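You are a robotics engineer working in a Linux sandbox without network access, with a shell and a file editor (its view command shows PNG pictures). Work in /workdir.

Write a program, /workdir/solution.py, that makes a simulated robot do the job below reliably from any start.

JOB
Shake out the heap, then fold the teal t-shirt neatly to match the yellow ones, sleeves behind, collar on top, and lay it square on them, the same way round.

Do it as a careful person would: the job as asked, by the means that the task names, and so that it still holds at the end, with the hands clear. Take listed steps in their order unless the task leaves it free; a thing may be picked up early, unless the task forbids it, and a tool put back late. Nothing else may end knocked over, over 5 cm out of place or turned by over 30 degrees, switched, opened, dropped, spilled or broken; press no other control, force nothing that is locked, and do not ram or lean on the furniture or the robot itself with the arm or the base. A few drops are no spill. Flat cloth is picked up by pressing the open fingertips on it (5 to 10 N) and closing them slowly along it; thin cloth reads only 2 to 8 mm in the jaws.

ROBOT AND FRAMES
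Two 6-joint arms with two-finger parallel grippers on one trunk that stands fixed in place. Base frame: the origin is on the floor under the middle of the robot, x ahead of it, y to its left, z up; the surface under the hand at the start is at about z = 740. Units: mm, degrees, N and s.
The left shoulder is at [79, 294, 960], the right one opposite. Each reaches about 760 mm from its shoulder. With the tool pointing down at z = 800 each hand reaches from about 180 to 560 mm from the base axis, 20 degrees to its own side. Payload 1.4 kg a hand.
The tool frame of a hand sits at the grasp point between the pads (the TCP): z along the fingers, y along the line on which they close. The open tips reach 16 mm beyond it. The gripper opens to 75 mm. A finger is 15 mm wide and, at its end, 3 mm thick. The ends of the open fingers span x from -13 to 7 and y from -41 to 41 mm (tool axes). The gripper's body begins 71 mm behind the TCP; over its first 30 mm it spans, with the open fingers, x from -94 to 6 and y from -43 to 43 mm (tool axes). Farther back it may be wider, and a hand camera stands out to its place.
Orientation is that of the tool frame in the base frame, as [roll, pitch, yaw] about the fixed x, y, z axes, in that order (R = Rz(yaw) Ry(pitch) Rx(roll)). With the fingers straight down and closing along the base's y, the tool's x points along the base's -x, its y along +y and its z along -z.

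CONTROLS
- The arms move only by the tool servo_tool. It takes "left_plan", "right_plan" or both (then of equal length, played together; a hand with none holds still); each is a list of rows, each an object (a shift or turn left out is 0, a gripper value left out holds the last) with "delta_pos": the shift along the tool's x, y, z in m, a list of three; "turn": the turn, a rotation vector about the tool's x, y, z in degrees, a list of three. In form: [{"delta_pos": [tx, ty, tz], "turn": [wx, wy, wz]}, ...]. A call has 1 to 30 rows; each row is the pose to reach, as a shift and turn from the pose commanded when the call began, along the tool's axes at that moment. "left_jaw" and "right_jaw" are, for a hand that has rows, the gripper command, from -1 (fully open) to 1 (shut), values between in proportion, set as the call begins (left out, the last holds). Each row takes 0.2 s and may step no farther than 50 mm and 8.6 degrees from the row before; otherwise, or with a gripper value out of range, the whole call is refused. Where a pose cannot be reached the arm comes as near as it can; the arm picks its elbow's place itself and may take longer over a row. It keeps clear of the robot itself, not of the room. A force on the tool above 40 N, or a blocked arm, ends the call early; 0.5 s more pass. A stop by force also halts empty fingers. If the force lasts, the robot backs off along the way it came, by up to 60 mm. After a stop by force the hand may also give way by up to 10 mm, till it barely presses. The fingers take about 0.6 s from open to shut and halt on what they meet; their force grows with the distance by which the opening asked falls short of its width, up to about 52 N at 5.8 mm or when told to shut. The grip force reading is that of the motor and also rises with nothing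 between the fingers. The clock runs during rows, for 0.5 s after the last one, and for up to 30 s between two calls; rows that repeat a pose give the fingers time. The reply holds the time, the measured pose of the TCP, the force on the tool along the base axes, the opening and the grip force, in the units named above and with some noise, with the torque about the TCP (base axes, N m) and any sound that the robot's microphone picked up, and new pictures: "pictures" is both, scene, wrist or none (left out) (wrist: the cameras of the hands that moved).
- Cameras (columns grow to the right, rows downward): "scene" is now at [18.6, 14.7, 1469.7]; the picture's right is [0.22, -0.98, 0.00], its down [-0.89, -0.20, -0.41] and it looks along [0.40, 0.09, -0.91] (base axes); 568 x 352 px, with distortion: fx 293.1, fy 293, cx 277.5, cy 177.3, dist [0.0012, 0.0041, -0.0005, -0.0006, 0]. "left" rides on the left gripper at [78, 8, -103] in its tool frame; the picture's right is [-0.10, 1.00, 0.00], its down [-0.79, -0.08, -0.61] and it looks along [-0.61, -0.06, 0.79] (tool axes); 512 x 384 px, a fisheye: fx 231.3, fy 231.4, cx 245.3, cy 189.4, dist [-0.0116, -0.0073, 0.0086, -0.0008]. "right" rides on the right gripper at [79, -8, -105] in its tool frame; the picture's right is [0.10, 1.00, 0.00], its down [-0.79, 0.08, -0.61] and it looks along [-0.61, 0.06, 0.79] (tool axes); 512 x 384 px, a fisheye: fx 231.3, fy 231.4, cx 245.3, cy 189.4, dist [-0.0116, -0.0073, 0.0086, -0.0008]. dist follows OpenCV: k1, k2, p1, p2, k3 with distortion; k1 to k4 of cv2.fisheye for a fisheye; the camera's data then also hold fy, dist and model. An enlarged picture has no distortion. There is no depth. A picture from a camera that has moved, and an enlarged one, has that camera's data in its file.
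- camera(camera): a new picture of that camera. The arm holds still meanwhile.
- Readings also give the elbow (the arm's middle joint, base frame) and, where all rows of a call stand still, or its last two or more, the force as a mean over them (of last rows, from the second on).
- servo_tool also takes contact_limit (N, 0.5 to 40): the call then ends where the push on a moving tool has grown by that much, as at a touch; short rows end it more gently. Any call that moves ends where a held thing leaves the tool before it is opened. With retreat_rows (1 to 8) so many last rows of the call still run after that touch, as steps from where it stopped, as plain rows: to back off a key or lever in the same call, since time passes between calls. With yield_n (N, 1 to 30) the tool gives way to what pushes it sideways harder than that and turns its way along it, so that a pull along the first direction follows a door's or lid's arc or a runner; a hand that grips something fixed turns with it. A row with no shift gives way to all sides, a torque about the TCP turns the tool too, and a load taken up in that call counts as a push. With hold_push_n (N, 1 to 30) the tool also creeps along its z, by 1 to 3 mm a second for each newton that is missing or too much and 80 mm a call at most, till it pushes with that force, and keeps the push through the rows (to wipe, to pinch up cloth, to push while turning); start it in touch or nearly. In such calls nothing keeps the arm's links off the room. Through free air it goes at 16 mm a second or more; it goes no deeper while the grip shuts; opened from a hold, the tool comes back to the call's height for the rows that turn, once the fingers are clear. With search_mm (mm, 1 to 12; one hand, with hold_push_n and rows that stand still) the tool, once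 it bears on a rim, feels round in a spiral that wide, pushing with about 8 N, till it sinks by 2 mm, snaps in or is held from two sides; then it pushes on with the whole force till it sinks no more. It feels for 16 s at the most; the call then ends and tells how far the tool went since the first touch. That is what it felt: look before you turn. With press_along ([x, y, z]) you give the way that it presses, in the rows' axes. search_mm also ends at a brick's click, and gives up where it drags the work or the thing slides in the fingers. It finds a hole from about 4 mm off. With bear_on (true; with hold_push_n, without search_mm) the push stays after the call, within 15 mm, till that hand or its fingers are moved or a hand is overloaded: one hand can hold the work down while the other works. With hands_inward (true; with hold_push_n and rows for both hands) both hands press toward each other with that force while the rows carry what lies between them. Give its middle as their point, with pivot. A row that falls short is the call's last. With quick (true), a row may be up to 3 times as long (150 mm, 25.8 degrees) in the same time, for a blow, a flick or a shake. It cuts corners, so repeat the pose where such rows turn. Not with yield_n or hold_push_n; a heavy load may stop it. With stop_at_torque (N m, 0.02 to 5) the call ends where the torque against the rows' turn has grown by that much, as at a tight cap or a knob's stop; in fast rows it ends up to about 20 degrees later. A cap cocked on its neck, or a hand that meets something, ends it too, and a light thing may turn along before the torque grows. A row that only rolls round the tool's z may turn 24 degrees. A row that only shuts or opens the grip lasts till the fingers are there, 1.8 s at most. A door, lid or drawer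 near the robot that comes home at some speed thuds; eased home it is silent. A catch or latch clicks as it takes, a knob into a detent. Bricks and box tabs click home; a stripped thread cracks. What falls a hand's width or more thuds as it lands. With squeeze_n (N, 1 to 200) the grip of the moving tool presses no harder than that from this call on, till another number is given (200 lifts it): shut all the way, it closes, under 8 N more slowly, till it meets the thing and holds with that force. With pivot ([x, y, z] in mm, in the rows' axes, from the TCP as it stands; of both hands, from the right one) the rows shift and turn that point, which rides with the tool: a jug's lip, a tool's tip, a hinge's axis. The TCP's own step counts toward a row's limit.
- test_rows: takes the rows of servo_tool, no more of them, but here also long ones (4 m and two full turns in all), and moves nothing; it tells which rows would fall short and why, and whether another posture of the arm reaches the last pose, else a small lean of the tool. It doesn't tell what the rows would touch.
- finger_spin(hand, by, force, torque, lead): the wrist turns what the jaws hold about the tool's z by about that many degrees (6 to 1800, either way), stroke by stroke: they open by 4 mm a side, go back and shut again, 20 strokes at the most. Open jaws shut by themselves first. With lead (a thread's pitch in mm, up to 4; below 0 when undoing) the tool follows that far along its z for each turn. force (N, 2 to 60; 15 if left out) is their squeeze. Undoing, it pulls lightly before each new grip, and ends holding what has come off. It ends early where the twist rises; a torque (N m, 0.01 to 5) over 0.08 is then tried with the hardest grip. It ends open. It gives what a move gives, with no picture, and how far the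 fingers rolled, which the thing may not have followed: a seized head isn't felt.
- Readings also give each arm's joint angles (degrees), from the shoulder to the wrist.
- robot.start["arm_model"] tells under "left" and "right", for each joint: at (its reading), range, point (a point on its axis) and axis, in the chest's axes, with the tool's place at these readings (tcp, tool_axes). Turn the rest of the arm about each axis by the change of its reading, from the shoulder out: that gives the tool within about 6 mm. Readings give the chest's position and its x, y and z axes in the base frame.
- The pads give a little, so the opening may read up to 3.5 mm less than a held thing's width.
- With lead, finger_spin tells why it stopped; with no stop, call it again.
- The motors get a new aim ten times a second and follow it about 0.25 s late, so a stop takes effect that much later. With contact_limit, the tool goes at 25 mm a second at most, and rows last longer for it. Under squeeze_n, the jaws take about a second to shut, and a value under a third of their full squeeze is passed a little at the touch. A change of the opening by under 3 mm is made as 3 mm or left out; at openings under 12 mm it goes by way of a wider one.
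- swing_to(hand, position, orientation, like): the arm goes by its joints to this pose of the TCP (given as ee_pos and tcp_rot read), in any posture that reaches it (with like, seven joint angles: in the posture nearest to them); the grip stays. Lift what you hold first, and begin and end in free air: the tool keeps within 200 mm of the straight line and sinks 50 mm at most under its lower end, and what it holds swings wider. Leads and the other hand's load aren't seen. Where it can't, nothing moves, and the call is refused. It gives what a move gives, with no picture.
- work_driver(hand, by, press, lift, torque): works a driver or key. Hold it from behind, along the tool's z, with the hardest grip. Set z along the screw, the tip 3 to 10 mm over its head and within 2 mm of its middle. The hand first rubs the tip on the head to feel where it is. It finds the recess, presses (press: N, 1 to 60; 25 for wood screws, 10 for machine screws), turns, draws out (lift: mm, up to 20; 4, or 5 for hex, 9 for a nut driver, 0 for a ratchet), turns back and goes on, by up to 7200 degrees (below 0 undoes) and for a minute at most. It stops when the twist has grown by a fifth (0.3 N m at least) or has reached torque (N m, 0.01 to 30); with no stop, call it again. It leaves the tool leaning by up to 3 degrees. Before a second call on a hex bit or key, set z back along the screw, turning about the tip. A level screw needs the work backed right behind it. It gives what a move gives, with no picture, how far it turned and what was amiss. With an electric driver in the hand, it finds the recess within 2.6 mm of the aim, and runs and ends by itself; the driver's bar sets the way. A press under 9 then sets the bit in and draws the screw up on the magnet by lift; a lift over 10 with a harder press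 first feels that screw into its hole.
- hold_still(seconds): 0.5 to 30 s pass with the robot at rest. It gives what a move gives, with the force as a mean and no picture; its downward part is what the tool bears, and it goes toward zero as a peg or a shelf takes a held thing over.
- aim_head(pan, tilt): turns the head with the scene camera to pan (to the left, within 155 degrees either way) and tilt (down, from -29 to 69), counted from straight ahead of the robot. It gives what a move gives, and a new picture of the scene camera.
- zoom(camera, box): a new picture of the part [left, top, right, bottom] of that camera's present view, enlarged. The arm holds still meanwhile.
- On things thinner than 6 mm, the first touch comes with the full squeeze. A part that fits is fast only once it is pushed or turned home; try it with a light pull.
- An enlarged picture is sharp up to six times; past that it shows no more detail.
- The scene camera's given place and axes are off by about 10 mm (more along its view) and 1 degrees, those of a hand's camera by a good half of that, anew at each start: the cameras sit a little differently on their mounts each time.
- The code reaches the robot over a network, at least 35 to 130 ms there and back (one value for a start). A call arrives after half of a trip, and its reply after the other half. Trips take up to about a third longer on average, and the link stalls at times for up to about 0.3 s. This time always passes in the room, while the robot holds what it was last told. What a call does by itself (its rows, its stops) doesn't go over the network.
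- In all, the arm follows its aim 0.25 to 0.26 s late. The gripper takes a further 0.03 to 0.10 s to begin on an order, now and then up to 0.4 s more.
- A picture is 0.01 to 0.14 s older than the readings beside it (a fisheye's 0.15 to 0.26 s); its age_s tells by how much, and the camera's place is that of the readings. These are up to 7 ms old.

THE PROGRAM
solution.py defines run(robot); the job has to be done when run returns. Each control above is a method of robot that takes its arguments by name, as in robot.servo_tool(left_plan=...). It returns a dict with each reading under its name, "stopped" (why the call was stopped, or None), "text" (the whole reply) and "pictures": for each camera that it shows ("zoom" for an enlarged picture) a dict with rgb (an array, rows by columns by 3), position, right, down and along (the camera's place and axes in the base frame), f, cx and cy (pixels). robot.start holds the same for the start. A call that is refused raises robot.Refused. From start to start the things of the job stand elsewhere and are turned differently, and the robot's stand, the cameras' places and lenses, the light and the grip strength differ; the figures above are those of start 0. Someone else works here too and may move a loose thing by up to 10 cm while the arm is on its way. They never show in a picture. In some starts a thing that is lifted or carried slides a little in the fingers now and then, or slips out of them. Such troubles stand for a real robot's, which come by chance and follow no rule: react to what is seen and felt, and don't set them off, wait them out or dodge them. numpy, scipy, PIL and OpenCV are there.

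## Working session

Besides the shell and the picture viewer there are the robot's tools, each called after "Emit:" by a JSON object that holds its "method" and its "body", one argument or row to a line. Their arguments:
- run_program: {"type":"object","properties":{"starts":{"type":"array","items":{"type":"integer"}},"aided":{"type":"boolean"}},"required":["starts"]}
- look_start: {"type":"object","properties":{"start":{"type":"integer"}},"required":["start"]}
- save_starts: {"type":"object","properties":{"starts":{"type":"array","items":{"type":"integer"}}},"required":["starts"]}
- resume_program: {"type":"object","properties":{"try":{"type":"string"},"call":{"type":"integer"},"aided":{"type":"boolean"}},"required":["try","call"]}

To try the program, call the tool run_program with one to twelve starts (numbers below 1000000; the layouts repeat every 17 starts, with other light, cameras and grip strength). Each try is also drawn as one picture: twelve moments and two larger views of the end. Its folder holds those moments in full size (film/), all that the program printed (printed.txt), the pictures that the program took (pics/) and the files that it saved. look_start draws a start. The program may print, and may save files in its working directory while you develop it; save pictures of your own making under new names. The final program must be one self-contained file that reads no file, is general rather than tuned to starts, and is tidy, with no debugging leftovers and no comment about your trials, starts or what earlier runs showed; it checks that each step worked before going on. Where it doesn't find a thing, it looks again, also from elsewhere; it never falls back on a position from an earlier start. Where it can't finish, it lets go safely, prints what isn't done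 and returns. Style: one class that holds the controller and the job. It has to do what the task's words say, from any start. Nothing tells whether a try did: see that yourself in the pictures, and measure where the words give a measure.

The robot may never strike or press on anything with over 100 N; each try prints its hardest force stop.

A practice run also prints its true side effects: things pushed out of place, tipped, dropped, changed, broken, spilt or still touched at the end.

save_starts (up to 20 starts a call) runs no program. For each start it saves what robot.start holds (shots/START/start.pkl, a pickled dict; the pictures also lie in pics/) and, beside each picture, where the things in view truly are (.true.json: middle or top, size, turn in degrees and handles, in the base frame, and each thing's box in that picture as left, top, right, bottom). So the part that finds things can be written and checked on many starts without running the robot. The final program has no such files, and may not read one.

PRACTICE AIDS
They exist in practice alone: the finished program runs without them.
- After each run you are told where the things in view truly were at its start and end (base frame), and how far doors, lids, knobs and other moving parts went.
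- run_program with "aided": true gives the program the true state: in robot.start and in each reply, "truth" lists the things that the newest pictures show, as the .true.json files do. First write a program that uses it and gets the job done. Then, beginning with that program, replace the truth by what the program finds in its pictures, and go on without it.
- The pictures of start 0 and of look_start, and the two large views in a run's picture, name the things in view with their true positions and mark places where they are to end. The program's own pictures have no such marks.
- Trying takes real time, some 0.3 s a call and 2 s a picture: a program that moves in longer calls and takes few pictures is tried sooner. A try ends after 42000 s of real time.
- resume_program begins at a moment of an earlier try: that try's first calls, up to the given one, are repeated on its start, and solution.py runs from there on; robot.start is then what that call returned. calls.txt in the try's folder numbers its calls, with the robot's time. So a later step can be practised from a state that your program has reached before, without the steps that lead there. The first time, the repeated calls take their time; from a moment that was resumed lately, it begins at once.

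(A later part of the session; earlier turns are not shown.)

Emit:
{"method": "run_program", "body": {
  "starts": [0,1,3,4,6,8,9,10,11,13,14,15],
  "aided": true
}}

```text
start 0: the program ran to its end; ended at 151 s after 82 calls; force stops 0; side effects: none; picture: runs/019_start0/film.png
truly, at the start (base frame, mm): teal t-shirt middle [461.0, 77.0, 742.0], its own corners (two of the hem, then the upper outer ends) [[220.0, 230.0, 742.0], [239.0, -102.0, 742.0], [589.0, -169.0, 743.0], [561.0, 335.0, 743.0]], the middle of its top edge [663.0, 88.0, 742.0], 100% lying open; folded yellow t-shirt middle [441.0, 492.0, 771.0], turned -57.0 degrees; folded yellow t-shirt middle [448.0, 497.0, 750.0], turned -60.0 degrees
truly, at the end (base frame, mm): teal t-shirt middle [426.0, 483.0, 795.0], its own corners (two of the hem, then the upper outer ends) [[484.0, 593.0, 783.0], [489.0, 510.0, 783.0], [402.0, 529.0, 783.0], [453.0, 487.0, 793.0]], the middle of its top edge [529.0, 537.0, 783.0], 28% lying open; folded yellow t-shirt middle [437.0, 488.0, 771.0], turned -55.0 degrees; folded yellow t-shirt middle [435.0, 485.0, 750.0], turned -56.0 degrees; tea towel middle [-61.0, 650.0, 913.0], its own corners [[116.0, 552.0, 911.0], [113.0, 556.0, 913.0], [107.0, 555.0, 914.0], [102.0, 554.0, 916.0]], 27% lying open
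truly, parts that move: blender speed dial turns from 0 (shut) to 120 (open) degrees: 0 at the start, 0 to 0 on the way, 0 at the end
The t-shirt lies folded on the pile.

start 1: the program ran to its end; ended at 220 s after 108 calls; force stops 0; side effects: none; picture: runs/019_start1/film.png
truly, at the start (base frame, mm): teal t-shirt middle [412.0, 133.0, 742.0], its own corners (two of the hem, then the upper outer ends) [[165.0, 276.0, 742.0], [197.0, -55.0, 742.0], [550.0, -108.0, 743.0], [502.0, 395.0, 743.0]], the middle of its top edge [614.0, 152.0, 742.0], 100% lying open; folded yellow t-shirt middle [306.0, 492.0, 771.0], turned -72.0 degrees; folded yellow t-shirt middle [315.0, 505.0, 750.0], turned -75.0 degrees
truly, at the end (base frame, mm): teal t-shirt middle [300.0, 482.0, 795.0], its own corners (two of the hem, then the upper outer ends) [[365.0, 544.0, 783.0], [385.0, 491.0, 783.0], [312.0, 533.0, 782.0], [309.0, 470.0, 794.0]], the middle of its top edge [410.0, 517.0, 782.0], 29% lying open; folded yellow t-shirt middle [307.0, 477.0, 771.0], turned -68.0 degrees; folded yellow t-shirt middle [317.0, 485.0, 750.0], turned -68.0 degrees
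The t-shirt lies folded on the pile.

start 3: the program ran to its end; ended at 851 s after 356 calls; force stops 0; side effects: none; picture: runs/019_start3/film.png
truly, at the start (base frame, mm): teal t-shirt middle [427.0, 3.0, 742.0], its own corners (two of the hem, then the upper outer ends) [[237.0, 215.0, 742.0], [165.0, -110.0, 742.0], [485.0, -268.0, 743.0], [594.0, 224.0, 743.0]], the middle of its top edge [625.0, -41.0, 742.0], 100% lying open; folded yellow t-shirt middle [530.0, 452.0, 771.0], turned -88.0 degrees; folded yellow t-shirt middle [542.0, 461.0, 750.0], turned -91.0 degrees
truly, at the end (base frame, mm): teal t-shirt middle [455.0, 17.0, 748.0], its own corners (two of the hem, then the upper outer ends) [[428.0, 78.0, 746.0], [562.0, 244.0, 747.0], [254.0, 134.0, 741.0], [561.0, -220.0, 754.0]], the middle of its top edge [339.0, -109.0, 742.0], 70% lying open; tea towel middle [122.0, 718.0, 913.0], its own corners [[258.0, 568.0, 911.0], [257.0, 573.0, 913.0], [251.0, 574.0, 914.0], [246.0, 575.0, 916.0]], 27% lying open; folded yellow t-shirt middle [530.0, 452.0, 771.0], turned -88.0 degrees; folded yellow t-shirt middle [542.0, 461.0, 750.0], turned -91.0 degrees
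truly, parts that move: blender speed dial turns from 0 (shut) to 120 (open) degrees: 0 at the start, 0 to 0 on the way, 0 at the end
Trouble: a hand could not reach its place
Trouble: the t-shirt would not lie open
Not done with the t-shirt: it is not folded

start 4: the program ran to its end; ended at 127 s after 69 calls; force stops 0; side effects: none; picture: runs/019_start4/film.png
truly, at the start (base frame, mm): teal t-shirt middle [468.0, 53.0, 742.0], its own corners (two of the hem, then the upper outer ends) [[232.0, 213.0, 742.0], [241.0, -119.0, 742.0], [590.0, -196.0, 743.0], [576.0, 308.0, 743.0]], the middle of its top edge [671.0, 59.0, 742.0], 100% lying open; folded yellow t-shirt middle [389.0, 464.0, 771.0], turned -82.0 degrees; folded yellow t-shirt middle [400.0, 473.0, 750.0], turned -85.0 degrees
truly, at the end (base frame, mm): teal t-shirt middle [371.0, 460.0, 793.0], its own corners (two of the hem, then the upper outer ends) [[465.0, 514.0, 783.0], [441.0, 456.0, 783.0], [359.0, 493.0, 783.0], [390.0, 440.0, 787.0]], the middle of its top edge [488.0, 475.0, 783.0], 30% lying open; folded yellow t-shirt middle [390.0, 456.0, 771.0], turned -79.0 degrees; folded yellow t-shirt middle [401.0, 466.0, 750.0], turned -79.0 degrees; tea towel middle [-16.0, 658.0, 913.0], its own corners [[156.0, 553.0, 911.0], [154.0, 557.0, 913.0], [147.0, 556.0, 914.0], [143.0, 556.0, 916.0]], 27% lying open; washing basket middle [444.0, 865.0, 782.0], turned -87.0 degrees
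truly, parts that move: blender speed dial turns from 0 (shut) to 120 (open) degrees: 0 at the start, 0 to 0 on the way, 0 at the end
The t-shirt lies folded on the pile.

start 6: the program ran to its end; ended at 863 s after 370 calls; force stops 0; side effects: none; picture: runs/019_start6/film.png
truly, at the start (base frame, mm): teal t-shirt middle [467.0, -36.0, 742.0], its own corners (two of the hem, then the upper outer ends) [[263.0, 163.0, 742.0], [213.0, -166.0, 742.0], [542.0, -303.0, 743.0], [618.0, 196.0, 743.0]], the middle of its top edge [667.0, -67.0, 742.0], 100% lying open; folded yellow t-shirt middle [439.0, 417.0, 771.0], turned -98.0 degrees; folded yellow t-shirt middle [451.0, 420.0, 750.0], turned -101.0 degrees
truly, at the end (base frame, mm): teal t-shirt middle [369.0, 11.0, 748.0], its own corners (two of the hem, then the upper outer ends) [[266.0, -214.0, 750.0], [344.0, 31.0, 746.0], [267.0, 259.0, 753.0], [550.0, -121.0, 743.0]], the middle of its top edge [487.0, 130.0, 742.0], 65% lying open; tea towel middle [123.0, 665.0, 913.0], its own corners [[264.0, 520.0, 911.0], [263.0, 525.0, 913.0], [256.0, 526.0, 914.0], [252.0, 527.0, 916.0]], 27% lying open; folded yellow t-shirt middle [439.0, 417.0, 771.0], turned -98.0 degrees; folded yellow t-shirt middle [451.0, 420.0, 750.0], turned -101.0 degrees
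truly, parts that move: top kitchen unit drawer slides from 0 (shut) to 475 (open) mm: 0 at the start, 0 to 0 on the way, 0 at the end
Trouble: a hand could not reach its place
Trouble: a hand could not reach its place
Trouble: the t-shirt would not lie open
Not done with the t-shirt: it is not folded

start 8: the program ran to its end; ended at 131 s after 68 calls; force stops 0; side effects: none; picture: runs/019_start8/film.png
truly, at the start (base frame, mm): teal t-shirt middle [469.0, 25.0, 742.0], its own corners (two of the hem, then the upper outer ends) [[226.0, 174.0, 742.0], [250.0, -158.0, 742.0], [601.0, -218.0, 742.0], [565.0, 285.0, 743.0]], the middle of its top edge [671.0, 40.0, 742.0], 100% lying open; folded yellow t-shirt middle [420.0, 485.0, 771.0], turned -75.0 degrees; folded yellow t-shirt middle [430.0, 497.0, 750.0], turned -78.0 degrees
truly, at the end (base frame, mm): teal t-shirt middle [416.0, 479.0, 797.0], its own corners (two of the hem, then the upper outer ends) [[504.0, 556.0, 783.0], [484.0, 484.0, 783.0], [411.0, 525.0, 783.0], [443.0, 464.0, 790.0]], the middle of its top edge [523.0, 513.0, 782.0], 26% lying open; folded yellow t-shirt middle [415.0, 477.0, 771.0], turned -74.0 degrees; folded yellow t-shirt middle [424.0, 486.0, 750.0], turned -75.0 degrees; tea towel middle [-36.0, 629.0, 913.0], its own corners [[137.0, 526.0, 911.0], [135.0, 530.0, 913.0], [129.0, 529.0, 914.0], [124.0, 529.0, 916.0]], 27% lying open; washing basket middle [421.0, 842.0, 782.0], turned -86.0 degrees
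truly, parts that move: blender speed dial turns from 0 (shut) to 120 (open) degrees: 0 at the start, 0 to 0 on the way, 0 at the end
The t-shirt lies folded on the pile.

start 9: the program ran to its end; ended at 868 s after 373 calls; force stops 0; side effects: none; picture: runs/019_start9/film.png
truly, at the start (base frame, mm): teal t-shirt middle [451.0, -39.0, 742.0], its own corners (two of the hem, then the upper outer ends) [[243.0, 156.0, 742.0], [200.0, -174.0, 742.0], [532.0, -304.0, 743.0], [598.0, 196.0, 743.0]], the middle of its top edge [652.0, -65.0, 742.0], 100% lying open; folded yellow t-shirt middle [499.0, 355.0, 771.0], turned -112.0 degrees; folded yellow t-shirt middle [508.0, 354.0, 750.0], turned -115.0 degrees
truly, at the end (base frame, mm): teal t-shirt middle [432.0, -36.0, 745.0], its own corners (two of the hem, then the upper outer ends) [[253.0, 119.0, 768.0], [206.0, -174.0, 755.0], [545.0, -176.0, 760.0], [555.0, 188.0, 745.0]], the middle of its top edge [619.0, -59.0, 742.0], 87% lying open; tea towel middle [89.0, 612.0, 913.0], its own corners [[242.0, 480.0, 911.0], [240.0, 485.0, 913.0], [234.0, 484.0, 914.0], [229.0, 485.0, 916.0]], 27% lying open; folded yellow t-shirt middle [499.0, 355.0, 771.0], turned -112.0 degrees; folded yellow t-shirt middle [508.0, 354.0, 750.0], turned -115.0 degrees; washing basket middle [576.0, 742.0, 782.0], turned -96.0 degrees
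truly, parts that move: blender speed dial turns from 0 (shut) to 120 (open) degrees: 0 at the start, 0 to 0 on the way, 0 at the end; top kitchen unit drawer slides from 0 (shut) to 475 (open) mm: 0 at the start, 0 to 0 on the way, 0 at the end
Trouble: a hand could not reach its place
Trouble: a hand could not reach its place
Trouble: a hand could not reach its place
Trouble: the t-shirt would not lie open
Not done with the t-shirt: it is not folded

start 10: the program ran to its end; ended at 141 s after 70 calls; force stops 0; side effects: none; picture: runs/019_start10/film.png
truly, at the start (base frame, mm): teal t-shirt middle [436.0, -10.0, 742.0], its own corners (two of the hem, then the upper outer ends) [[247.0, 204.0, 742.0], [173.0, -121.0, 742.0], [491.0, -281.0, 743.0], [604.0, 211.0, 743.0]], the middle of its top edge [633.0, -55.0, 742.0], 100% lying open; folded yellow t-shirt middle [529.0, 467.0, 771.0], turned -120.0 degrees; folded yellow t-shirt middle [539.0, 465.0, 750.0], turned -122.0 degrees
truly, at the end (base frame, mm): teal t-shirt middle [510.0, 466.0, 793.0], its own corners (two of the hem, then the upper outer ends) [[629.0, 479.0, 783.0], [584.0, 423.0, 789.0], [558.0, 497.0, 783.0], [504.0, 448.0, 792.0]], the middle of its top edge [616.0, 419.0, 784.0], 29% lying open; tea towel middle [154.0, 720.0, 913.0], its own corners [[291.0, 571.0, 911.0], [290.0, 576.0, 913.0], [283.0, 576.0, 914.0], [279.0, 578.0, 916.0]], 27% lying open; folded yellow t-shirt middle [512.0, 460.0, 771.0], turned -109.0 degrees; folded yellow t-shirt middle [516.0, 449.0, 750.0], turned -109.0 degrees; blender speed dial middle [263.0, 920.0, 995.0], turned to 0.0 degrees (shut 0.0, open 120.0)
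truly, parts that move: blender speed dial turns from 0 (shut) to 120 (open) degrees: 0 at the start, 0 to 0 on the way, 0 at the end
The t-shirt lies folded on the pile.

start 11: the program ran to its end; ended at 850 s after 362 calls; force stops 0; side effects: none; picture: runs/019_start11/film.png
truly, at the start (base frame, mm): teal t-shirt middle [415.0, 19.0, 742.0], its own corners (two of the hem, then the upper outer ends) [[170.0, 164.0, 742.0], [199.0, -168.0, 742.0], [552.0, -222.0, 743.0], [507.0, 280.0, 743.0]], the middle of its top edge [617.0, 37.0, 742.0], 100% lying open; folded yellow t-shirt middle [408.0, 465.0, 771.0], turned -105.0 degrees; folded yellow t-shirt middle [417.0, 466.0, 750.0], turned -108.0 degrees
truly, at the end (base frame, mm): teal t-shirt middle [381.0, 15.0, 749.0], its own corners (two of the hem, then the upper outer ends) [[270.0, 252.0, 750.0], [481.0, 55.0, 746.0], [269.0, -220.0, 760.0], [558.0, 135.0, 742.0]], the middle of its top edge [474.0, -115.0, 742.0], 56% lying open; folded yellow t-shirt middle [408.0, 465.0, 771.0], turned -105.0 degrees; folded yellow t-shirt middle [417.0, 466.0, 750.0], turned -108.0 degrees; tea towel middle [-47.0, 623.0, 913.0], its own corners [[124.0, 515.0, 911.0], [122.0, 520.0, 913.0], [115.0, 518.0, 914.0], [110.0, 518.0, 916.0]], 27% lying open; washing basket middle [416.0, 823.0, 782.0], turned -88.0 degrees
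Trouble: a hand could not reach its place
Trouble: the cloth slipped out of the fingers
Trouble: the cloth slipped out of the fingers
Trouble: the t-shirt would not lie open
Not done with the t-shirt: it is not folded

start 13: the program ran to its end; ended at 153 s after 78 calls; force stops 0; side effects: none; picture: runs/019_start13/film.png
truly, at the start (base frame, mm): teal t-shirt middle [432.0, 109.0, 742.0], its own corners (two of the hem, then the upper outer ends) [[181.0, 243.0, 742.0], [224.0, -87.0, 742.0], [579.0, -127.0, 743.0], [513.0, 374.0, 743.0]], the middle of its top edge [633.0, 135.0, 742.0], 100% lying open; folded yellow t-shirt middle [245.0, 500.0, 771.0], turned -70.0 degrees; folded yellow t-shirt middle [253.0, 514.0, 750.0], turned -73.0 degrees
truly, at the end (base frame, mm): teal t-shirt middle [247.0, 496.0, 794.0], its own corners (two of the hem, then the upper outer ends) [[331.0, 551.0, 783.0], [351.0, 485.0, 783.0], [250.0, 532.0, 782.0], [269.0, 470.0, 787.0]], the middle of its top edge [351.0, 540.0, 789.0], 28% lying open; folded yellow t-shirt middle [258.0, 497.0, 771.0], turned -74.0 degrees; folded yellow t-shirt middle [301.0, 514.0, 750.0], turned -77.0 degrees
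The t-shirt lies folded on the pile.

start 14: the program ran to its end; ended at 764 s after 338 calls; force stops 0; side effects: none; picture: runs/019_start14/film.png
truly, at the start (base frame, mm): teal t-shirt middle [474.0, 26.0, 742.0], its own corners (two of the hem, then the upper outer ends) [[235.0, 183.0, 742.0], [249.0, -150.0, 742.0], [599.0, -221.0, 743.0], [578.0, 283.0, 743.0]], the middle of its top edge [676.0, 34.0, 742.0], 100% lying open; folded yellow t-shirt middle [429.0, 460.0, 771.0], turned -55.0 degrees; folded yellow t-shirt middle [434.0, 466.0, 750.0], turned -58.0 degrees
truly, at the end (base frame, mm): teal t-shirt middle [322.0, 46.0, 749.0], its own corners (two of the hem, then the upper outer ends) [[261.0, -208.0, 744.0], [433.0, -101.0, 745.0], [405.0, 213.0, 748.0], [460.0, 45.0, 743.0]], the middle of its top edge [284.0, 238.0, 767.0], 51% lying open; folded yellow t-shirt middle [429.0, 460.0, 771.0], turned -55.0 degrees; folded yellow t-shirt middle [434.0, 466.0, 750.0], turned -58.0 degrees; tea towel middle [-2.0, 636.0, 913.0], its own corners [[165.0, 523.0, 911.0], [163.0, 527.0, 913.0], [156.0, 526.0, 914.0], [152.0, 526.0, 916.0]], 27% lying open; washing basket middle [468.0, 821.0, 782.0], turned -90.0 degrees
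truly, parts that move: blender speed dial turns from 0 (shut) to 120 (open) degrees: 0 at the start, 0 to 0 on the way, 0 at the end
Trouble: a hand could not reach its place
Trouble: the t-shirt would not lie open
Not done with the t-shirt: it is not folded

start 15: the program ran to its end; ended at 130 s after 74 calls; force stops 0; side effects: none; picture: runs/019_start15/film.png
truly, at the start (base frame, mm): teal t-shirt middle [464.0, 23.0, 742.0], its own corners (two of the hem, then the upper outer ends) [[255.0, 218.0, 742.0], [213.0, -113.0, 742.0], [546.0, -242.0, 743.0], [609.0, 259.0, 743.0]], the middle of its top edge [665.0, -3.0, 742.0], 100% lying open; folded yellow t-shirt middle [525.0, 418.0, 771.0], turned -89.0 degrees; folded yellow t-shirt middle [537.0, 426.0, 750.0], turned -91.0 degrees
truly, at the end (base frame, mm): teal t-shirt middle [519.0, 418.0, 794.0], its own corners (two of the hem, then the upper outer ends) [[609.0, 432.0, 783.0], [609.0, 389.0, 783.0], [529.0, 465.0, 782.0], [533.0, 399.0, 793.0]], the middle of its top edge [633.0, 411.0, 783.0], 28% lying open; tea towel middle [63.0, 673.0, 913.0], its own corners [[219.0, 546.0, 911.0], [218.0, 551.0, 913.0], [211.0, 550.0, 914.0], [206.0, 551.0, 916.0]], 27% lying open; folded yellow t-shirt middle [533.0, 417.0, 771.0], turned -89.0 degrees; folded yellow t-shirt middle [529.0, 422.0, 750.0], turned -89.0 degrees; blender speed dial middle [141.0, 887.0, 995.0], turned to 0.0 degrees (shut 0.0, open 120.0)
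truly, parts that move: blender speed dial turns from 0 (shut) to 120 (open) degrees: 0 at the start, 0 to 0 on the way, 0 at the end
The t-shirt lies folded on the pile.
```

```bash
cd /workdir; ls; ls runs | tail -30; wc -l f/*.py
```

```text
__pycache__
dev
f
m1.png
m2.png
pics
runs
shots
solution.py
start0
017_start15
017_start2
017_start3
017_start5
017_start7
017_start9
018_start0
018_start1
018_start10
018_start12
018_start13
018_start14
018_start15
018_start2
018_start3
018_start5
018_start7
018_start9
019_start0
019_start1
019_start10
019_start11
019_start13
019_start14
019_start15
019_start3
019_start4
019_start6
019_start8
019_start9
  240 f/a_base.py
  206 f/b_motion.py
  266 f/c_see.py
  275 f/d_cloth.py
  171 f/e_pile.py
  135 f/g_job.py
    1 f/none.py
    7 f/o1.py
   20 f/o2.py
   31 f/o3.py
   13 f/off.py
  174 f/tail.py
    8 f/x19.py
 1547 total
```

```bash
cd /workdir/f; cat a_base.py b_motion.py
```

```text
"""Shake out the teal t-shirt, fold it like the yellow ones and lay it on them.

Every fold is made by pinching the cloth at the crease, letting it hang and laying it down again.
The shirt is first halved across the waist. The yellow pile is then slid to where both hands reach it,
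the shirt is laid on it with both sides tucked under, and the pile is pushed back to its place.
Lengths are in mm and angles in degrees.
"""
import re

import cv2
import numpy as np
from scipy import ndimage
from scipy.optimize import least_squares
from scipy.spatial.transform import Rotation

HANDS = ("left", "right")
SIDE = {"left": 1, "right": -1}
OTHER = {"left": "right", "right": "left"}
TABLE = 740.0
UP = np.array([0.0, 0.0, 1.0])
AHEAD = np.array([400.0, 80.0])

# The robot's own build: fingertip in the tool frame, base plate, arm links, balls that cover a hand.
TIP = np.array([-3.0, 0.0, 16.0])
SHOULDER = {hand: np.array([60.0, 300.0 * SIDE[hand], 960.0]) for hand in HANDS}
PLATE_BACK, PLATE_FRONT, PLATE_HALF, PLATE_TOP = -78.6, 163.6, 434.1, 856.5
UPPER_ARM, FOREARM, ELBOW_SET, WRIST_LINK = 264.0, 245.0, 60.0, 74.0
JOINT_GIVE = 1 / np.array([80e3, 80e3, 80e3, 40e3, 30e3, 30e3])  # radians per N mm
HAND_BALLS = np.array(
    [[-44, 0, -115, 32], [78, 0, -103, 22], [44, 0, -116, 12], [0, -22, 0, 6], [0, 22, 0, 6],
     [-28, -25, -40, 12], [-28, 25, -40, 12]]
    + [[x, y, -88, 18] for x in (-76, -44, -12) for y in (-28, 28)], float)
RADII = np.r_[[42] * 3, [33] * 7, [36] * 2, HAND_BALLS[:, 3]]
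YAWS, TILTS, ROLLS = np.arange(-180, 180, 10.0), np.arange(-40, 66, 5.0), np.arange(-60, 61, 10.0)

# The t-shirt's pattern: u runs from the hem to the collar, v across it.
HALF_PATTERN = np.array([[0, 166.5], [262.6, 166.6], [247.8, 203.9], [336.7, 259.9], [348.1, 250.5],
                         [400.2, 159.1], [437.5, 66.2], [449, 54.3], [437.9, 36.8], [432.6, 0]])
PATTERN = np.vstack([HALF_PATTERN, HALF_PATTERN[-2::-1] * [1, -1]])
PRINT = np.array([[279.6, 17.2], [300.7, -23.7], [245.0, 54.3], [243.0, -53.7]])  # the moon and the stars
MIDDLE, AREA = np.array([215.0, 0.0]), cv2.contourArea(PATTERN.astype(np.float32))
HEM_GRIP, WAIST_GRIP, SHOULDER_GRIP = np.array([[20.0, 147.0], [222.0, 150.0], [390.0, 135.0]])

# The outline of a folded t-shirt on the pile about its middle, half its length and width, and the pile's height.
HALF_PILE = np.array([[-114, 70], [-100, 83], [0, 89], [75, 91], [86, 80], [89, 62], [98, 50], [90, 25], [88, 0.0]])
PILE = np.vstack([HALF_PILE, HALF_PILE[-2::-1] * [1, -1]])
PILE_HALF, PILE_HEIGHT = np.array([114.5, 94.5]), 42.0

STACK_HEIGHT = 52.0

# The outline (across, down) of the shirt when it hangs from one point.
CONE = np.array([[0, 0], [60, 150], [90, 300], [100, 450], [0, 515], [-100, 450], [-90, 300], [-60, 150]], float)
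# The way of the grips over the pile: to its left, over its top, and how much of the twist and the lead is left.
TO_AND_FRO = [(110, 330, 1), (88, 280, 1), (-30, 221, 1), (-150, 180, 1), (-102, 158, 0.9), (-40, 126, 0.6),
              (12, 86, 0.3), (52, 40, 0.1), (74, 10, 0)]
TWIST, LAST_TWIST, LEAD, NEAR_EDGE, FAR_GRIP, SIDE_CREASE, STRETCH = 17, 3, -17, -103, 400, 100, 2.5
MOST_SLANT, MOST_LIFTS, MOST_GOES = 24, 24, 7

# The grid on which the table is seen from above.
CELL = 1.5
MAP = np.stack(np.meshgrid(np.arange(100, 820, CELL), np.arange(-480, 800, CELL), indexing="ij"), -1)


def unit(angle):
    return np.stack([np.cos(np.radians(angle)), np.sin(np.radians(angle))], -1)


def heading(vector):
    return np.degrees(np.arctan2(vector[..., 1], vector[..., 0]))


def length_of(vector):
    return np.linalg.norm(vector, axis=-1)


def wrap(angle, period=360.0):
    return (angle + period / 2) % period - period / 2


def axes_of(angle):
    return np.stack([unit(angle), unit(angle + 90)], 1)


def at(xy, height):
    """The points that lie so high over the table."""
    xy = np.asarray(xy, float)
    return np.concatenate([xy, np.full((*xy.shape[:-1], 1), TABLE + height)], -1)


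def to_base(pose, points):
    """Pattern coordinates to the base frame. A pose is the middle's x and y, the heading and two stretches (%)."""
    return (np.asarray(points, float) - MIDDLE) * (1 + pose[3:] / 100) @ axes_of(pose[2]).T + pose[:2]


def to_pattern(pose, points):
    return to_own(pose, points) / (1 + pose[3:] / 100) + MIDDLE


def to_own(pose, points):
    return (np.asarray(points, float) - pose[:2]) @ axes_of(pose[2])


def outside(polygon, points):
    """How far points lie outside a clockwise polygon; below zero inside."""
    edges = np.roll(polygon, -1, 0) - polygon
    offsets = points[:, None] - polygon
    share = np.clip((offsets * edges).sum(-1) / (edges * edges).sum(-1), 0, 1)
    distance = length_of(offsets - share[..., None] * edges).min(1)
    above = offsets[..., 1] > 0
    cross = edges[:, 0] * offsets[..., 1] - edges[:, 1] * offsets[..., 0]
    crossings = (above != np.roll(above, -1, 1)) & ((cross > 0) == above)
    return np.where(crossings.sum(1) % 2, -distance, distance)


def along_outline(polygon, spacing):
    ends = zip(polygon, np.roll(polygon, -1, 0))
    return np.vstack([np.linspace(a, b, max(round(length_of(b - a) / spacing), 1), endpoint=False) for a, b in ends])


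def orient(yaw=0.0, tilt=0.0, roll=0.0):
    """Fingers down, their tips leaning by tilt toward yaw. Without roll they close level."""
    angles = np.stack(np.broadcast_arrays(yaw, -np.asarray(tilt, float), roll), -1)
    return Rotation.from_euler("ZYX", angles, degrees=True).as_matrix() @ np.diag([-1.0, 1.0, -1.0])


def posture(hand, tip, rot):
    """For many hand orientations: the room left to the joints' ends, and balls that cover the arm."""
    tcp, x, z, base = tip - rot @ TIP, rot[..., 0], rot[..., 2], SHOULDER[hand]
    wrist = tcp - 44.0 * x - 166.3 * z
    out = (wrist - base) * [1, 1, 0] / length_of((wrist - base)[:, :2])[:, None]

    def link(angle):
        return out * np.sin(angle)[:, None] + UP * np.cos(angle)[:, None]

    pitch = np.arctan2((z * out).sum(1), z[:, 2]) % (2 * np.pi)
    fourth = wrist - WRIST_LINK * link(pitch)
    shoulder = base + 20.0 * out
    ahead, height = ((fourth - shoulder) * out).sum(1), fourth[:, 2] - base[2]
    span, fore = np.hypot(ahead, height), np.hypot(FOREARM, ELBOW_SET)
    bend = np.arccos(np.clip((span**2 - UPPER_ARM**2 - fore**2) / (2 * UPPER_ARM * fore), -1, 1))
    q2 = np.arctan2(ahead, height) - np.arctan2(fore * np.sin(bend), UPPER_ARM + fore * np.cos(bend))
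    q3 = bend + np.arctan2(ELBOW_SET, FOREARM)
    q5 = np.arcsin(np.clip((z * np.cross(UP, out)).sum(1), -1, 1))
    under = link(pitch + np.pi / 2)
    q6 = np.arctan2((np.cross(under, x) * z).sum(1), (under * x).sum(1))
    joints = np.degrees([q2, q3, pitch - q2 - q3, q5, q6])
    room = np.min([(UPPER_ARM + fore - 7 - span) / 2, 100 - np.abs(joints[0] - 15), 172 - joints[1],
                   87 - np.abs(joints[2]), 82 - np.abs(joints[3]), 110 - np.abs(joints[4])], axis=0)
    elbow = shoulder + UPPER_ARM * link(q2) + ELBOW_SET * link(q2 + q3 - np.pi / 2)
    balls = [shoulder + (elbow - shoulder) * s for s in (0.5, 0.75, 1.0)]
    balls += [elbow + (fourth - elbow) * s for s in np.linspace(0.15, 1, 7)]
    balls += [wrist, wrist - 60.0 * under]
    on_hand = tcp[:, None] + np.einsum("nij,kj->nki", rot, HAND_BALLS[:, :3])
    return room, np.concatenate([np.stack(balls, 1), on_hand], 1)


def way(tip, yaw, yaw_play=None, tilt=0.0, tilt_play=25.0, roll_play=25.0, period=180.0, roll=0.0):
    """A point of a fingertip's track, with the wished orientation and how far it may stray.

    yaw is the direction of the ridge of cloth between the fingers, either way round.
    """
    def wish(yaws, tilts, rolls):
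        lean = roll * np.where(np.abs(yaws) < 90, 1, -1)
        cost = ((tilts - tilt) / tilt_play) ** 2 + ((rolls - lean) / roll_play) ** 2
        return cost if yaw_play is None else cost + (wrap(yaws, period) / yaw_play) ** 2

    return np.asarray(tip, float), yaw, wish


def mounted(picture, mount):
    """The picture with its camera's true place and axes; mount is the camera's error on its mount."""
    axes = np.stack([picture["right"], picture["down"], picture["along"]], 1)
    return picture | {"eye": picture["position"] + axes @ mount[3:],
                      "axes": axes @ Rotation.from_rotvec(mount[:3], degrees=True).as_matrix()}


def project(view, points):
    x, y, z = np.moveaxis((np.asarray(points, float) - view["eye"]) @ view["axes"], -1, 0)
    k = view.get("dist")
    if view.get("model") == "fisheye":
        r = np.hypot(x, y) + 1e-9
        t = np.arctan2(r, z)
        gain = t * np.polyval([k[3], k[2], k[1], k[0], 1], t * t) / r
        x, y = x * gain, y * gain
    else:
        x, y = x / np.maximum(z, 1), y / np.maximum(z, 1)
        if k is not None:
            r = np.minimum(x * x + y * y, 4)
            gain = np.polyval([k[4], k[1], k[0], 1], r)
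            x, y = (x * gain + 2 * k[2] * x * y + k[3] * (r + 2 * x * x),
                    y * gain + 2 * k[3] * x * y + k[2] * (r + 2 * y * y))
    return np.stack([view["f"] * x + view["cx"], view.get("fy", view["f"]) * y + view["cy"]], -1)


def sample(view, points):
    """The colours seen at a grid of points; black outside the picture."""
    pixels = project(view, points).astype(np.float32)
    return cv2.remap(view["rgb"], pixels[..., 0], pixels[..., 1], cv2.INTER_LINEAR)


def fisheye_rays(view, pixels):
    """The directions in which a hand's camera sees these pixels."""
    angles = np.linspace(0, 1.5, 150)
    flat = (pixels - np.array([view["cx"], view["cy"]])) / [view["f"], view["fy"]]
    radius = length_of(flat) + 1e-9
    angle = np.interp(radius, angles * np.polyval([*view["dist"][::-1], 1], angles**2), angles)
    return np.c_[flat * (np.sin(angle) / radius)[:, None], np.cos(angle)] @ view["axes"].T


def teal(rgb):
    colour = cv2.GaussianBlur(rgb.astype(np.float32), (0, 0), 0.7) + 4
    return ((colour[..., 1] + colour[..., 2]) / 2 - colour[..., 0]) / colour.mean(-1) > 0.35


def yellow(rgb):
    red, green, blue = np.moveaxis(cv2.GaussianBlur(rgb.astype(np.float32), (0, 0), 0.7) + 4, -1, 0)
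    return (green > 1.7 * blue) & (red > green) & (red < 1.7 * green) & (red > 40)


def largest(mask):
    count, labels, stats, _ = cv2.connectedComponentsWithStats(mask.astype(np.uint8))
    return labels == 1 + stats[1:, cv2.CC_STAT_AREA].argmax() if count > 1 else np.zeros(mask.shape, bool)


def area_of(cells):
    return cells.sum() * CELL**2


def rim_of(cells, hidden):
    """The points of a patch's outline on the map, but for those where it runs out of sight."""
    contours = cv2.findContours(cells.astype(np.uint8), cv2.RETR_EXTERNAL, cv2.CHAIN_APPROX_NONE)[0]
    rim = max(contours, key=len)[::3, 0, ::-1]
    return MAP[tuple(rim[~ndimage.binary_dilation(hidden, iterations=4)[tuple(rim.T)]].T)]


def read_map(values, points):
    cells = np.moveaxis((np.asarray(points) - MAP[0, 0]) / CELL, -1, 0)
    return ndimage.map_coordinates(values, cells, order=1, mode="nearest")


class ShirtFolder:
    """The controller and the job. A step that goes wrong raises RuntimeError, and the job takes it up anew."""

    def __init__(self, robot):
        self.robot = robot
        self.reply = robot.start
        self.arm_model = robot.start["arm_model"]
        self.command = {hand: self.measured(hand) for hand in HANDS}
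        self.adrift = set()  # hands whose last command was cut short
        self.holding = set()
        self.errors = {hand: np.zeros(3) for hand in HANDS}  # where the fingertips are against their reading
        self.mounts = {camera: np.zeros(6) for camera in ("scene", *HANDS)}
        self.head = mounted(robot.start["pictures"]["scene"], self.mounts["scene"])
        self.table_axes, self.table_near, self.table_far, self.table_right = np.eye(2), 170.0, 620.0, -100.0
        self.rim_distance = None  # how far each cell of the map lay outside the cloth when it was last seen
        self.bare = None  # the cells that were then seen to be free of it
        self.stack = None  # the outline of the t-shirt about the pile's middle, once it lies there
        self.pile = self.home = None  # the pile's x, y and heading, now and where it belongs
        self.let_go_at = None
        self.lifts = 0

    # ------------------------------------------------------------------ motion

    def measured(self, hand):
        rot = Rotation.from_euler("xyz", self.reply[hand + "_tcp_rot"], degrees=True).as_matrix()
        return np.array(self.reply[hand + "_ee_pos"], float) + rot @ TIP, rot

    def rows(self, hand, poses):
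        tip, rot = self.command[hand]
        return [{"delta_pos": (rot.T @ (p - r @ TIP - tip + rot @ TIP) / 1000).tolist(),
                 "turn": Rotation.from_matrix(rot.T @ r).as_rotvec(degrees=True).tolist()} for p, r in poses]

    def play(self, paths, opening=None, **options):
        """Send one pose a row; fails where an arm was stopped or fell well short."""
        done, count = 0, len(next(iter(paths.values())))
        while done < count:
            call, last = dict(options), min(done + 30, count)
            for hand, poses in paths.items():
                call[hand + "_plan"] = self.rows(hand, poses[done:last])
                if opening is not None:
                    call[hand + "_jaw"] = 1 - min(opening, 75) / 37.5
            self.reply = self.robot.servo_tool(**call)
            stopped, text = self.reply["stopped"], self.reply["text"]
            if stopped or "out of reach" in text:
                self.adrift.update(paths)
                short = re.findall(r"out of reach.*?row (\d+).*?short by ([\d.]+) mm and ([\d.]+) deg", text)
                if stopped or not short or max(float(value) for found in short for value in found[1:]) > 15:
                    self.command.update({hand: self.measured(hand) for hand in paths})
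                    raise RuntimeError(stopped or "a hand could not reach its place")
                last = done + int(short[0][0])
            self.command.update({hand: poses[last - 1] for hand, poses in paths.items()})
            done = last

    def move(self, routes, step=46.0, rest=0, **options):
        """Take the hands together through their poses, in rows of at most step mm."""
        paths, last = {hand: [] for hand in routes}, {hand: self.command[hand] for hand in routes}
        for goals in zip(*routes.values()):
            goals = dict(zip(routes, goals))
            turns = {hand: Rotation.from_matrix(goals[hand][1] @ last[hand][1].T).as_rotvec() for hand in routes}
            count = 1
            for hand in routes:
                angle = length_of(turns[hand])
                reach = length_of(goals[hand][0] - last[hand][0]) + 16.5 * angle
                count = max(count, int(np.ceil(max(reach / step, np.degrees(angle) / 8.2))))
            for hand in routes:
                tip, rot = last[hand]
                for share in np.arange(1, count + 1) / count:
                    turn = Rotation.from_rotvec(turns[hand] * share).as_matrix()
                    paths[hand].append((tip + (goals[hand][0] - tip) * share, turn @ rot))
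            last = goals
        self.play({hand: paths[hand] + [last[hand]] * rest for hand in routes}, **options)

    def jaws(self, hands, opening, **options):
        self.play({hand: [self.command[hand]] for hand in hands}, opening, **options)

    def holds(self, hand):
        return 1.4 < self.reply[hand + "_width"] < 28

    def shadows(self, hand, tip, rot, height):
        """The discs, at a height over the table, that an arm hides from the head: their middles and radii."""
        eye, balls = self.head["eye"], posture(hand, tip, rot[None])[1][0]
        scale = (eye[2] - TABLE - height) / np.maximum(eye[2] - balls[:, 2], 50)
        return eye[:2] + (balls[:, :2] - eye[:2]) * scale[:, None], RADII * scale

    def resting_place(self, hand, watched=None):
        """Where the hand waits: aside, or wherever its arm hides the least of a watched spot from the head."""
        places = [(310, 490 * SIDE[hand], 970)]
        if watched is None or hand == "right":
            return np.array(places[0], float)
        places += [(250, 570, 980), (350, 200, 990), (330, 80, 990), (280, -20, 960)]

        def hides(place):
            middles, radii = self.shadows(hand, place, orient(heading(place - SHOULDER[hand]), 15), PILE_HEIGHT)
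            return np.maximum(170 - length_of(middles - watched) + radii, 0).sum()

        return min(np.array(places, float), key=hides)

    def rest_track(self, hand, tip, yaw, watched=None):
        """From tip out to the hand's resting place."""
        place = self.resting_place(hand, watched)
        middle = np.r_[max((tip[0] + place[0]) / 2, 280), (tip[1] + place[1]) / 2, max(tip[2], 920)]
        return [way(middle, yaw, tilt=15), way(place, yaw, tilt=15)]

    def park(self, watched=None, hands=HANDS):
        """Lift the hands and take them aside, and take up exact commands again after a stop."""
        tracks = {}
        for hand in hands:
            tip = self.command[hand][0]
            if length_of(self.resting_place(hand, watched) - tip) > 25:
                lifted = np.r_[max(tip[0], 215), tip[1], max(tip[2], min(tip[2] + 100, 900))]
                tracks[hand] = [way(lifted, 0), *self.rest_track(hand, tip, 0, watched)]
        if tracks:
            self.move(self.plan(tracks)[0])
        for hand in sorted(self.adrift.intersection(hands)):
            tip, rot = self.command[hand]
            angles = Rotation.from_matrix(rot).as_euler("xyz", degrees=True).tolist()
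            self.adrift.discard(hand)
            self.reply = self.robot.swing_to(hand=hand, position=(tip - rot @ TIP).tolist(), orientation=angles)

    # ------------------------------------------------------------------ planning

    def clearance(self, balls):
        """How far each posture keeps from the table, the wall, the side counter and the robot's base."""
        (x, y, z), radii = np.moveaxis(balls[:, 10:], -1, 0), RADII[10:]
        plate = np.hypot(np.maximum(x - PLATE_FRONT, 0), np.maximum(z - PLATE_TOP, 0))
        column = np.hypot(np.hypot(x - 60, np.abs(y) - 300), np.maximum(z - 980, 0)) - 68
        depth = balls[..., :2] @ self.table_axes[:, 0]
        counter = np.max([depth[:, 10:] - self.table_near, 380 - y, z - 925], axis=0)
        floor = np.where(radii > 15, z - TABLE, np.inf)
        near = (np.min([plate, column, counter, floor], axis=0) - radii).min(1)
        return np.minimum(near, (self.table_far + 5 - depth - RADII).min(1))

    def plan(self, tracks):
        """Choose the hands' orientations along tracks of way() points; returns the poses and a cost.

        A dynamic programme over a grid of orientations keeps each hand near its wishes, within
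        reach and clear of the room; the hands are planned in turn to keep clear of each other.
        """
        grid = np.stack(np.meshgrid(YAWS, TILTS, ROLLS, indexing="ij"), -1)
        shape, grid = grid.shape[:3], grid.reshape(-1, 3)
        rots = orient(*grid.T)
        steps = [(wrap(angles[:, None] - angles) / 14) ** 2 for angles in (YAWS, TILTS, ROLLS)]
        layers = {hand: [] for hand in tracks}
        for hand, track in tracks.items():
            for tip, yaw, wish in track:
                keep = np.nonzero(wish(*grid.T) < 60)[0]
                rot = Rotation.from_euler("z", yaw, degrees=True).as_matrix() @ rots[keep]
                room, balls = posture(hand, tip, rot)
                cost = wish(*grid[keep].T) + 20 * np.maximum(2 - room, 0) + 0.3 * np.maximum(7 - room, 0)
                if not layers[hand]:
                    turn = np.arccos(np.clip(((rot * self.command[hand][1]).sum((1, 2)) - 1) / 2, -1, 1))
                    cost += (np.degrees(turn) / 20) ** 2
                good = cost < cost.min() + 120
                keep, rot, balls, cost = keep[good], rot[good], balls[good], cost[good]
                cost += 4 * np.maximum(10 - self.clearance(balls), 0)
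                layers[hand].append((keep, rot, balls.astype(np.float32), cost))

        def solve(hand, others, weight):
            total, history = np.zeros(shape), []
            for (keep, _, balls, cost), other in zip(layers[hand], others):
                for axis, step in enumerate(steps):
                    total = np.moveaxis((np.moveaxis(total, axis, -1)[..., None] + step).min(-2), -1, axis)
                here = total.ravel()[keep] + cost
                live = np.nonzero(here < here.min() + 150)[0]
                if other is not None:
                    flat = balls[live].reshape(-1, 3)
                    square = (flat**2).sum(1)[:, None] + (other**2).sum(1) - 2 * flat @ other.T
                    gap = (np.sqrt(np.maximum(square, 0)) - RADII).min(1).reshape(len(live), -1) - RADII
                    here[live] += weight * np.maximum(30 - gap.min(1), 0)
                total = np.full(shape, 1e9)
                total.ravel()[keep[live]] = here[live]
                history.append(total.ravel())
            picks = [history[-1].argmin()]
            for earlier in history[-2::-1]:
                i, j, k = np.unravel_index(picks[0], shape)
                change = steps[0][i][:, None, None] + steps[1][j][:, None] + steps[2][k]
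                picks.insert(0, (earlier + change.ravel()).argmin())
            return [np.searchsorted(layer[0], pick) for layer, pick in zip(layers[hand], picks)], history[-1].min()

        count = len(next(iter(tracks.values())))
        bodies = {hand: [None if hand in tracks else posture(hand, tip, rot[None])[1][0]] * count
                  for hand, (tip, rot) in self.command.items()}
        poses, costs = {}, {}
        for weight in (0.1, 0.6, 3.0) if len(tracks) > 1 else (3.0,):
            for hand in tracks:
                picks, costs[hand] = solve(hand, bodies[OTHER[hand]], weight)
                bodies[hand] = [layer[2][i] for layer, i in zip(layers[hand], picks)]
                poses[hand] = [(point[0], layer[1][i]) for point, layer, i in zip(tracks[hand], layers[hand], picks)]
        return poses, sum(costs.values())

    def approach(self, hand, track):
        """The track with three points before it that lead down to its first."""
        first, yaw, wish = track[0]
        over = np.r_[max(first[0], 215), first[1], first[2] + 100]
        middle = np.maximum((self.command[hand][0] + over) / 2, [260, -np.inf, 900])
        return [way(middle, yaw, tilt=10), way(over, yaw), (first + 40 * UP, yaw, wish), *track]

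    def retreat(self, hand, track):
        """The track with three points after it that lead up and aside."""
        last, yaw, _ = track[-1]
        clear = np.r_[max(last[0], 215), last[1], last[2] + 70]
        return [*track, way(clear, yaw), *self.rest_track(hand, clear, yaw)]

    def plan_visit(self, tracks):
        return self.plan({hand: self.retreat(hand, self.approach(hand, track)) for hand, track in tracks.items()})
```

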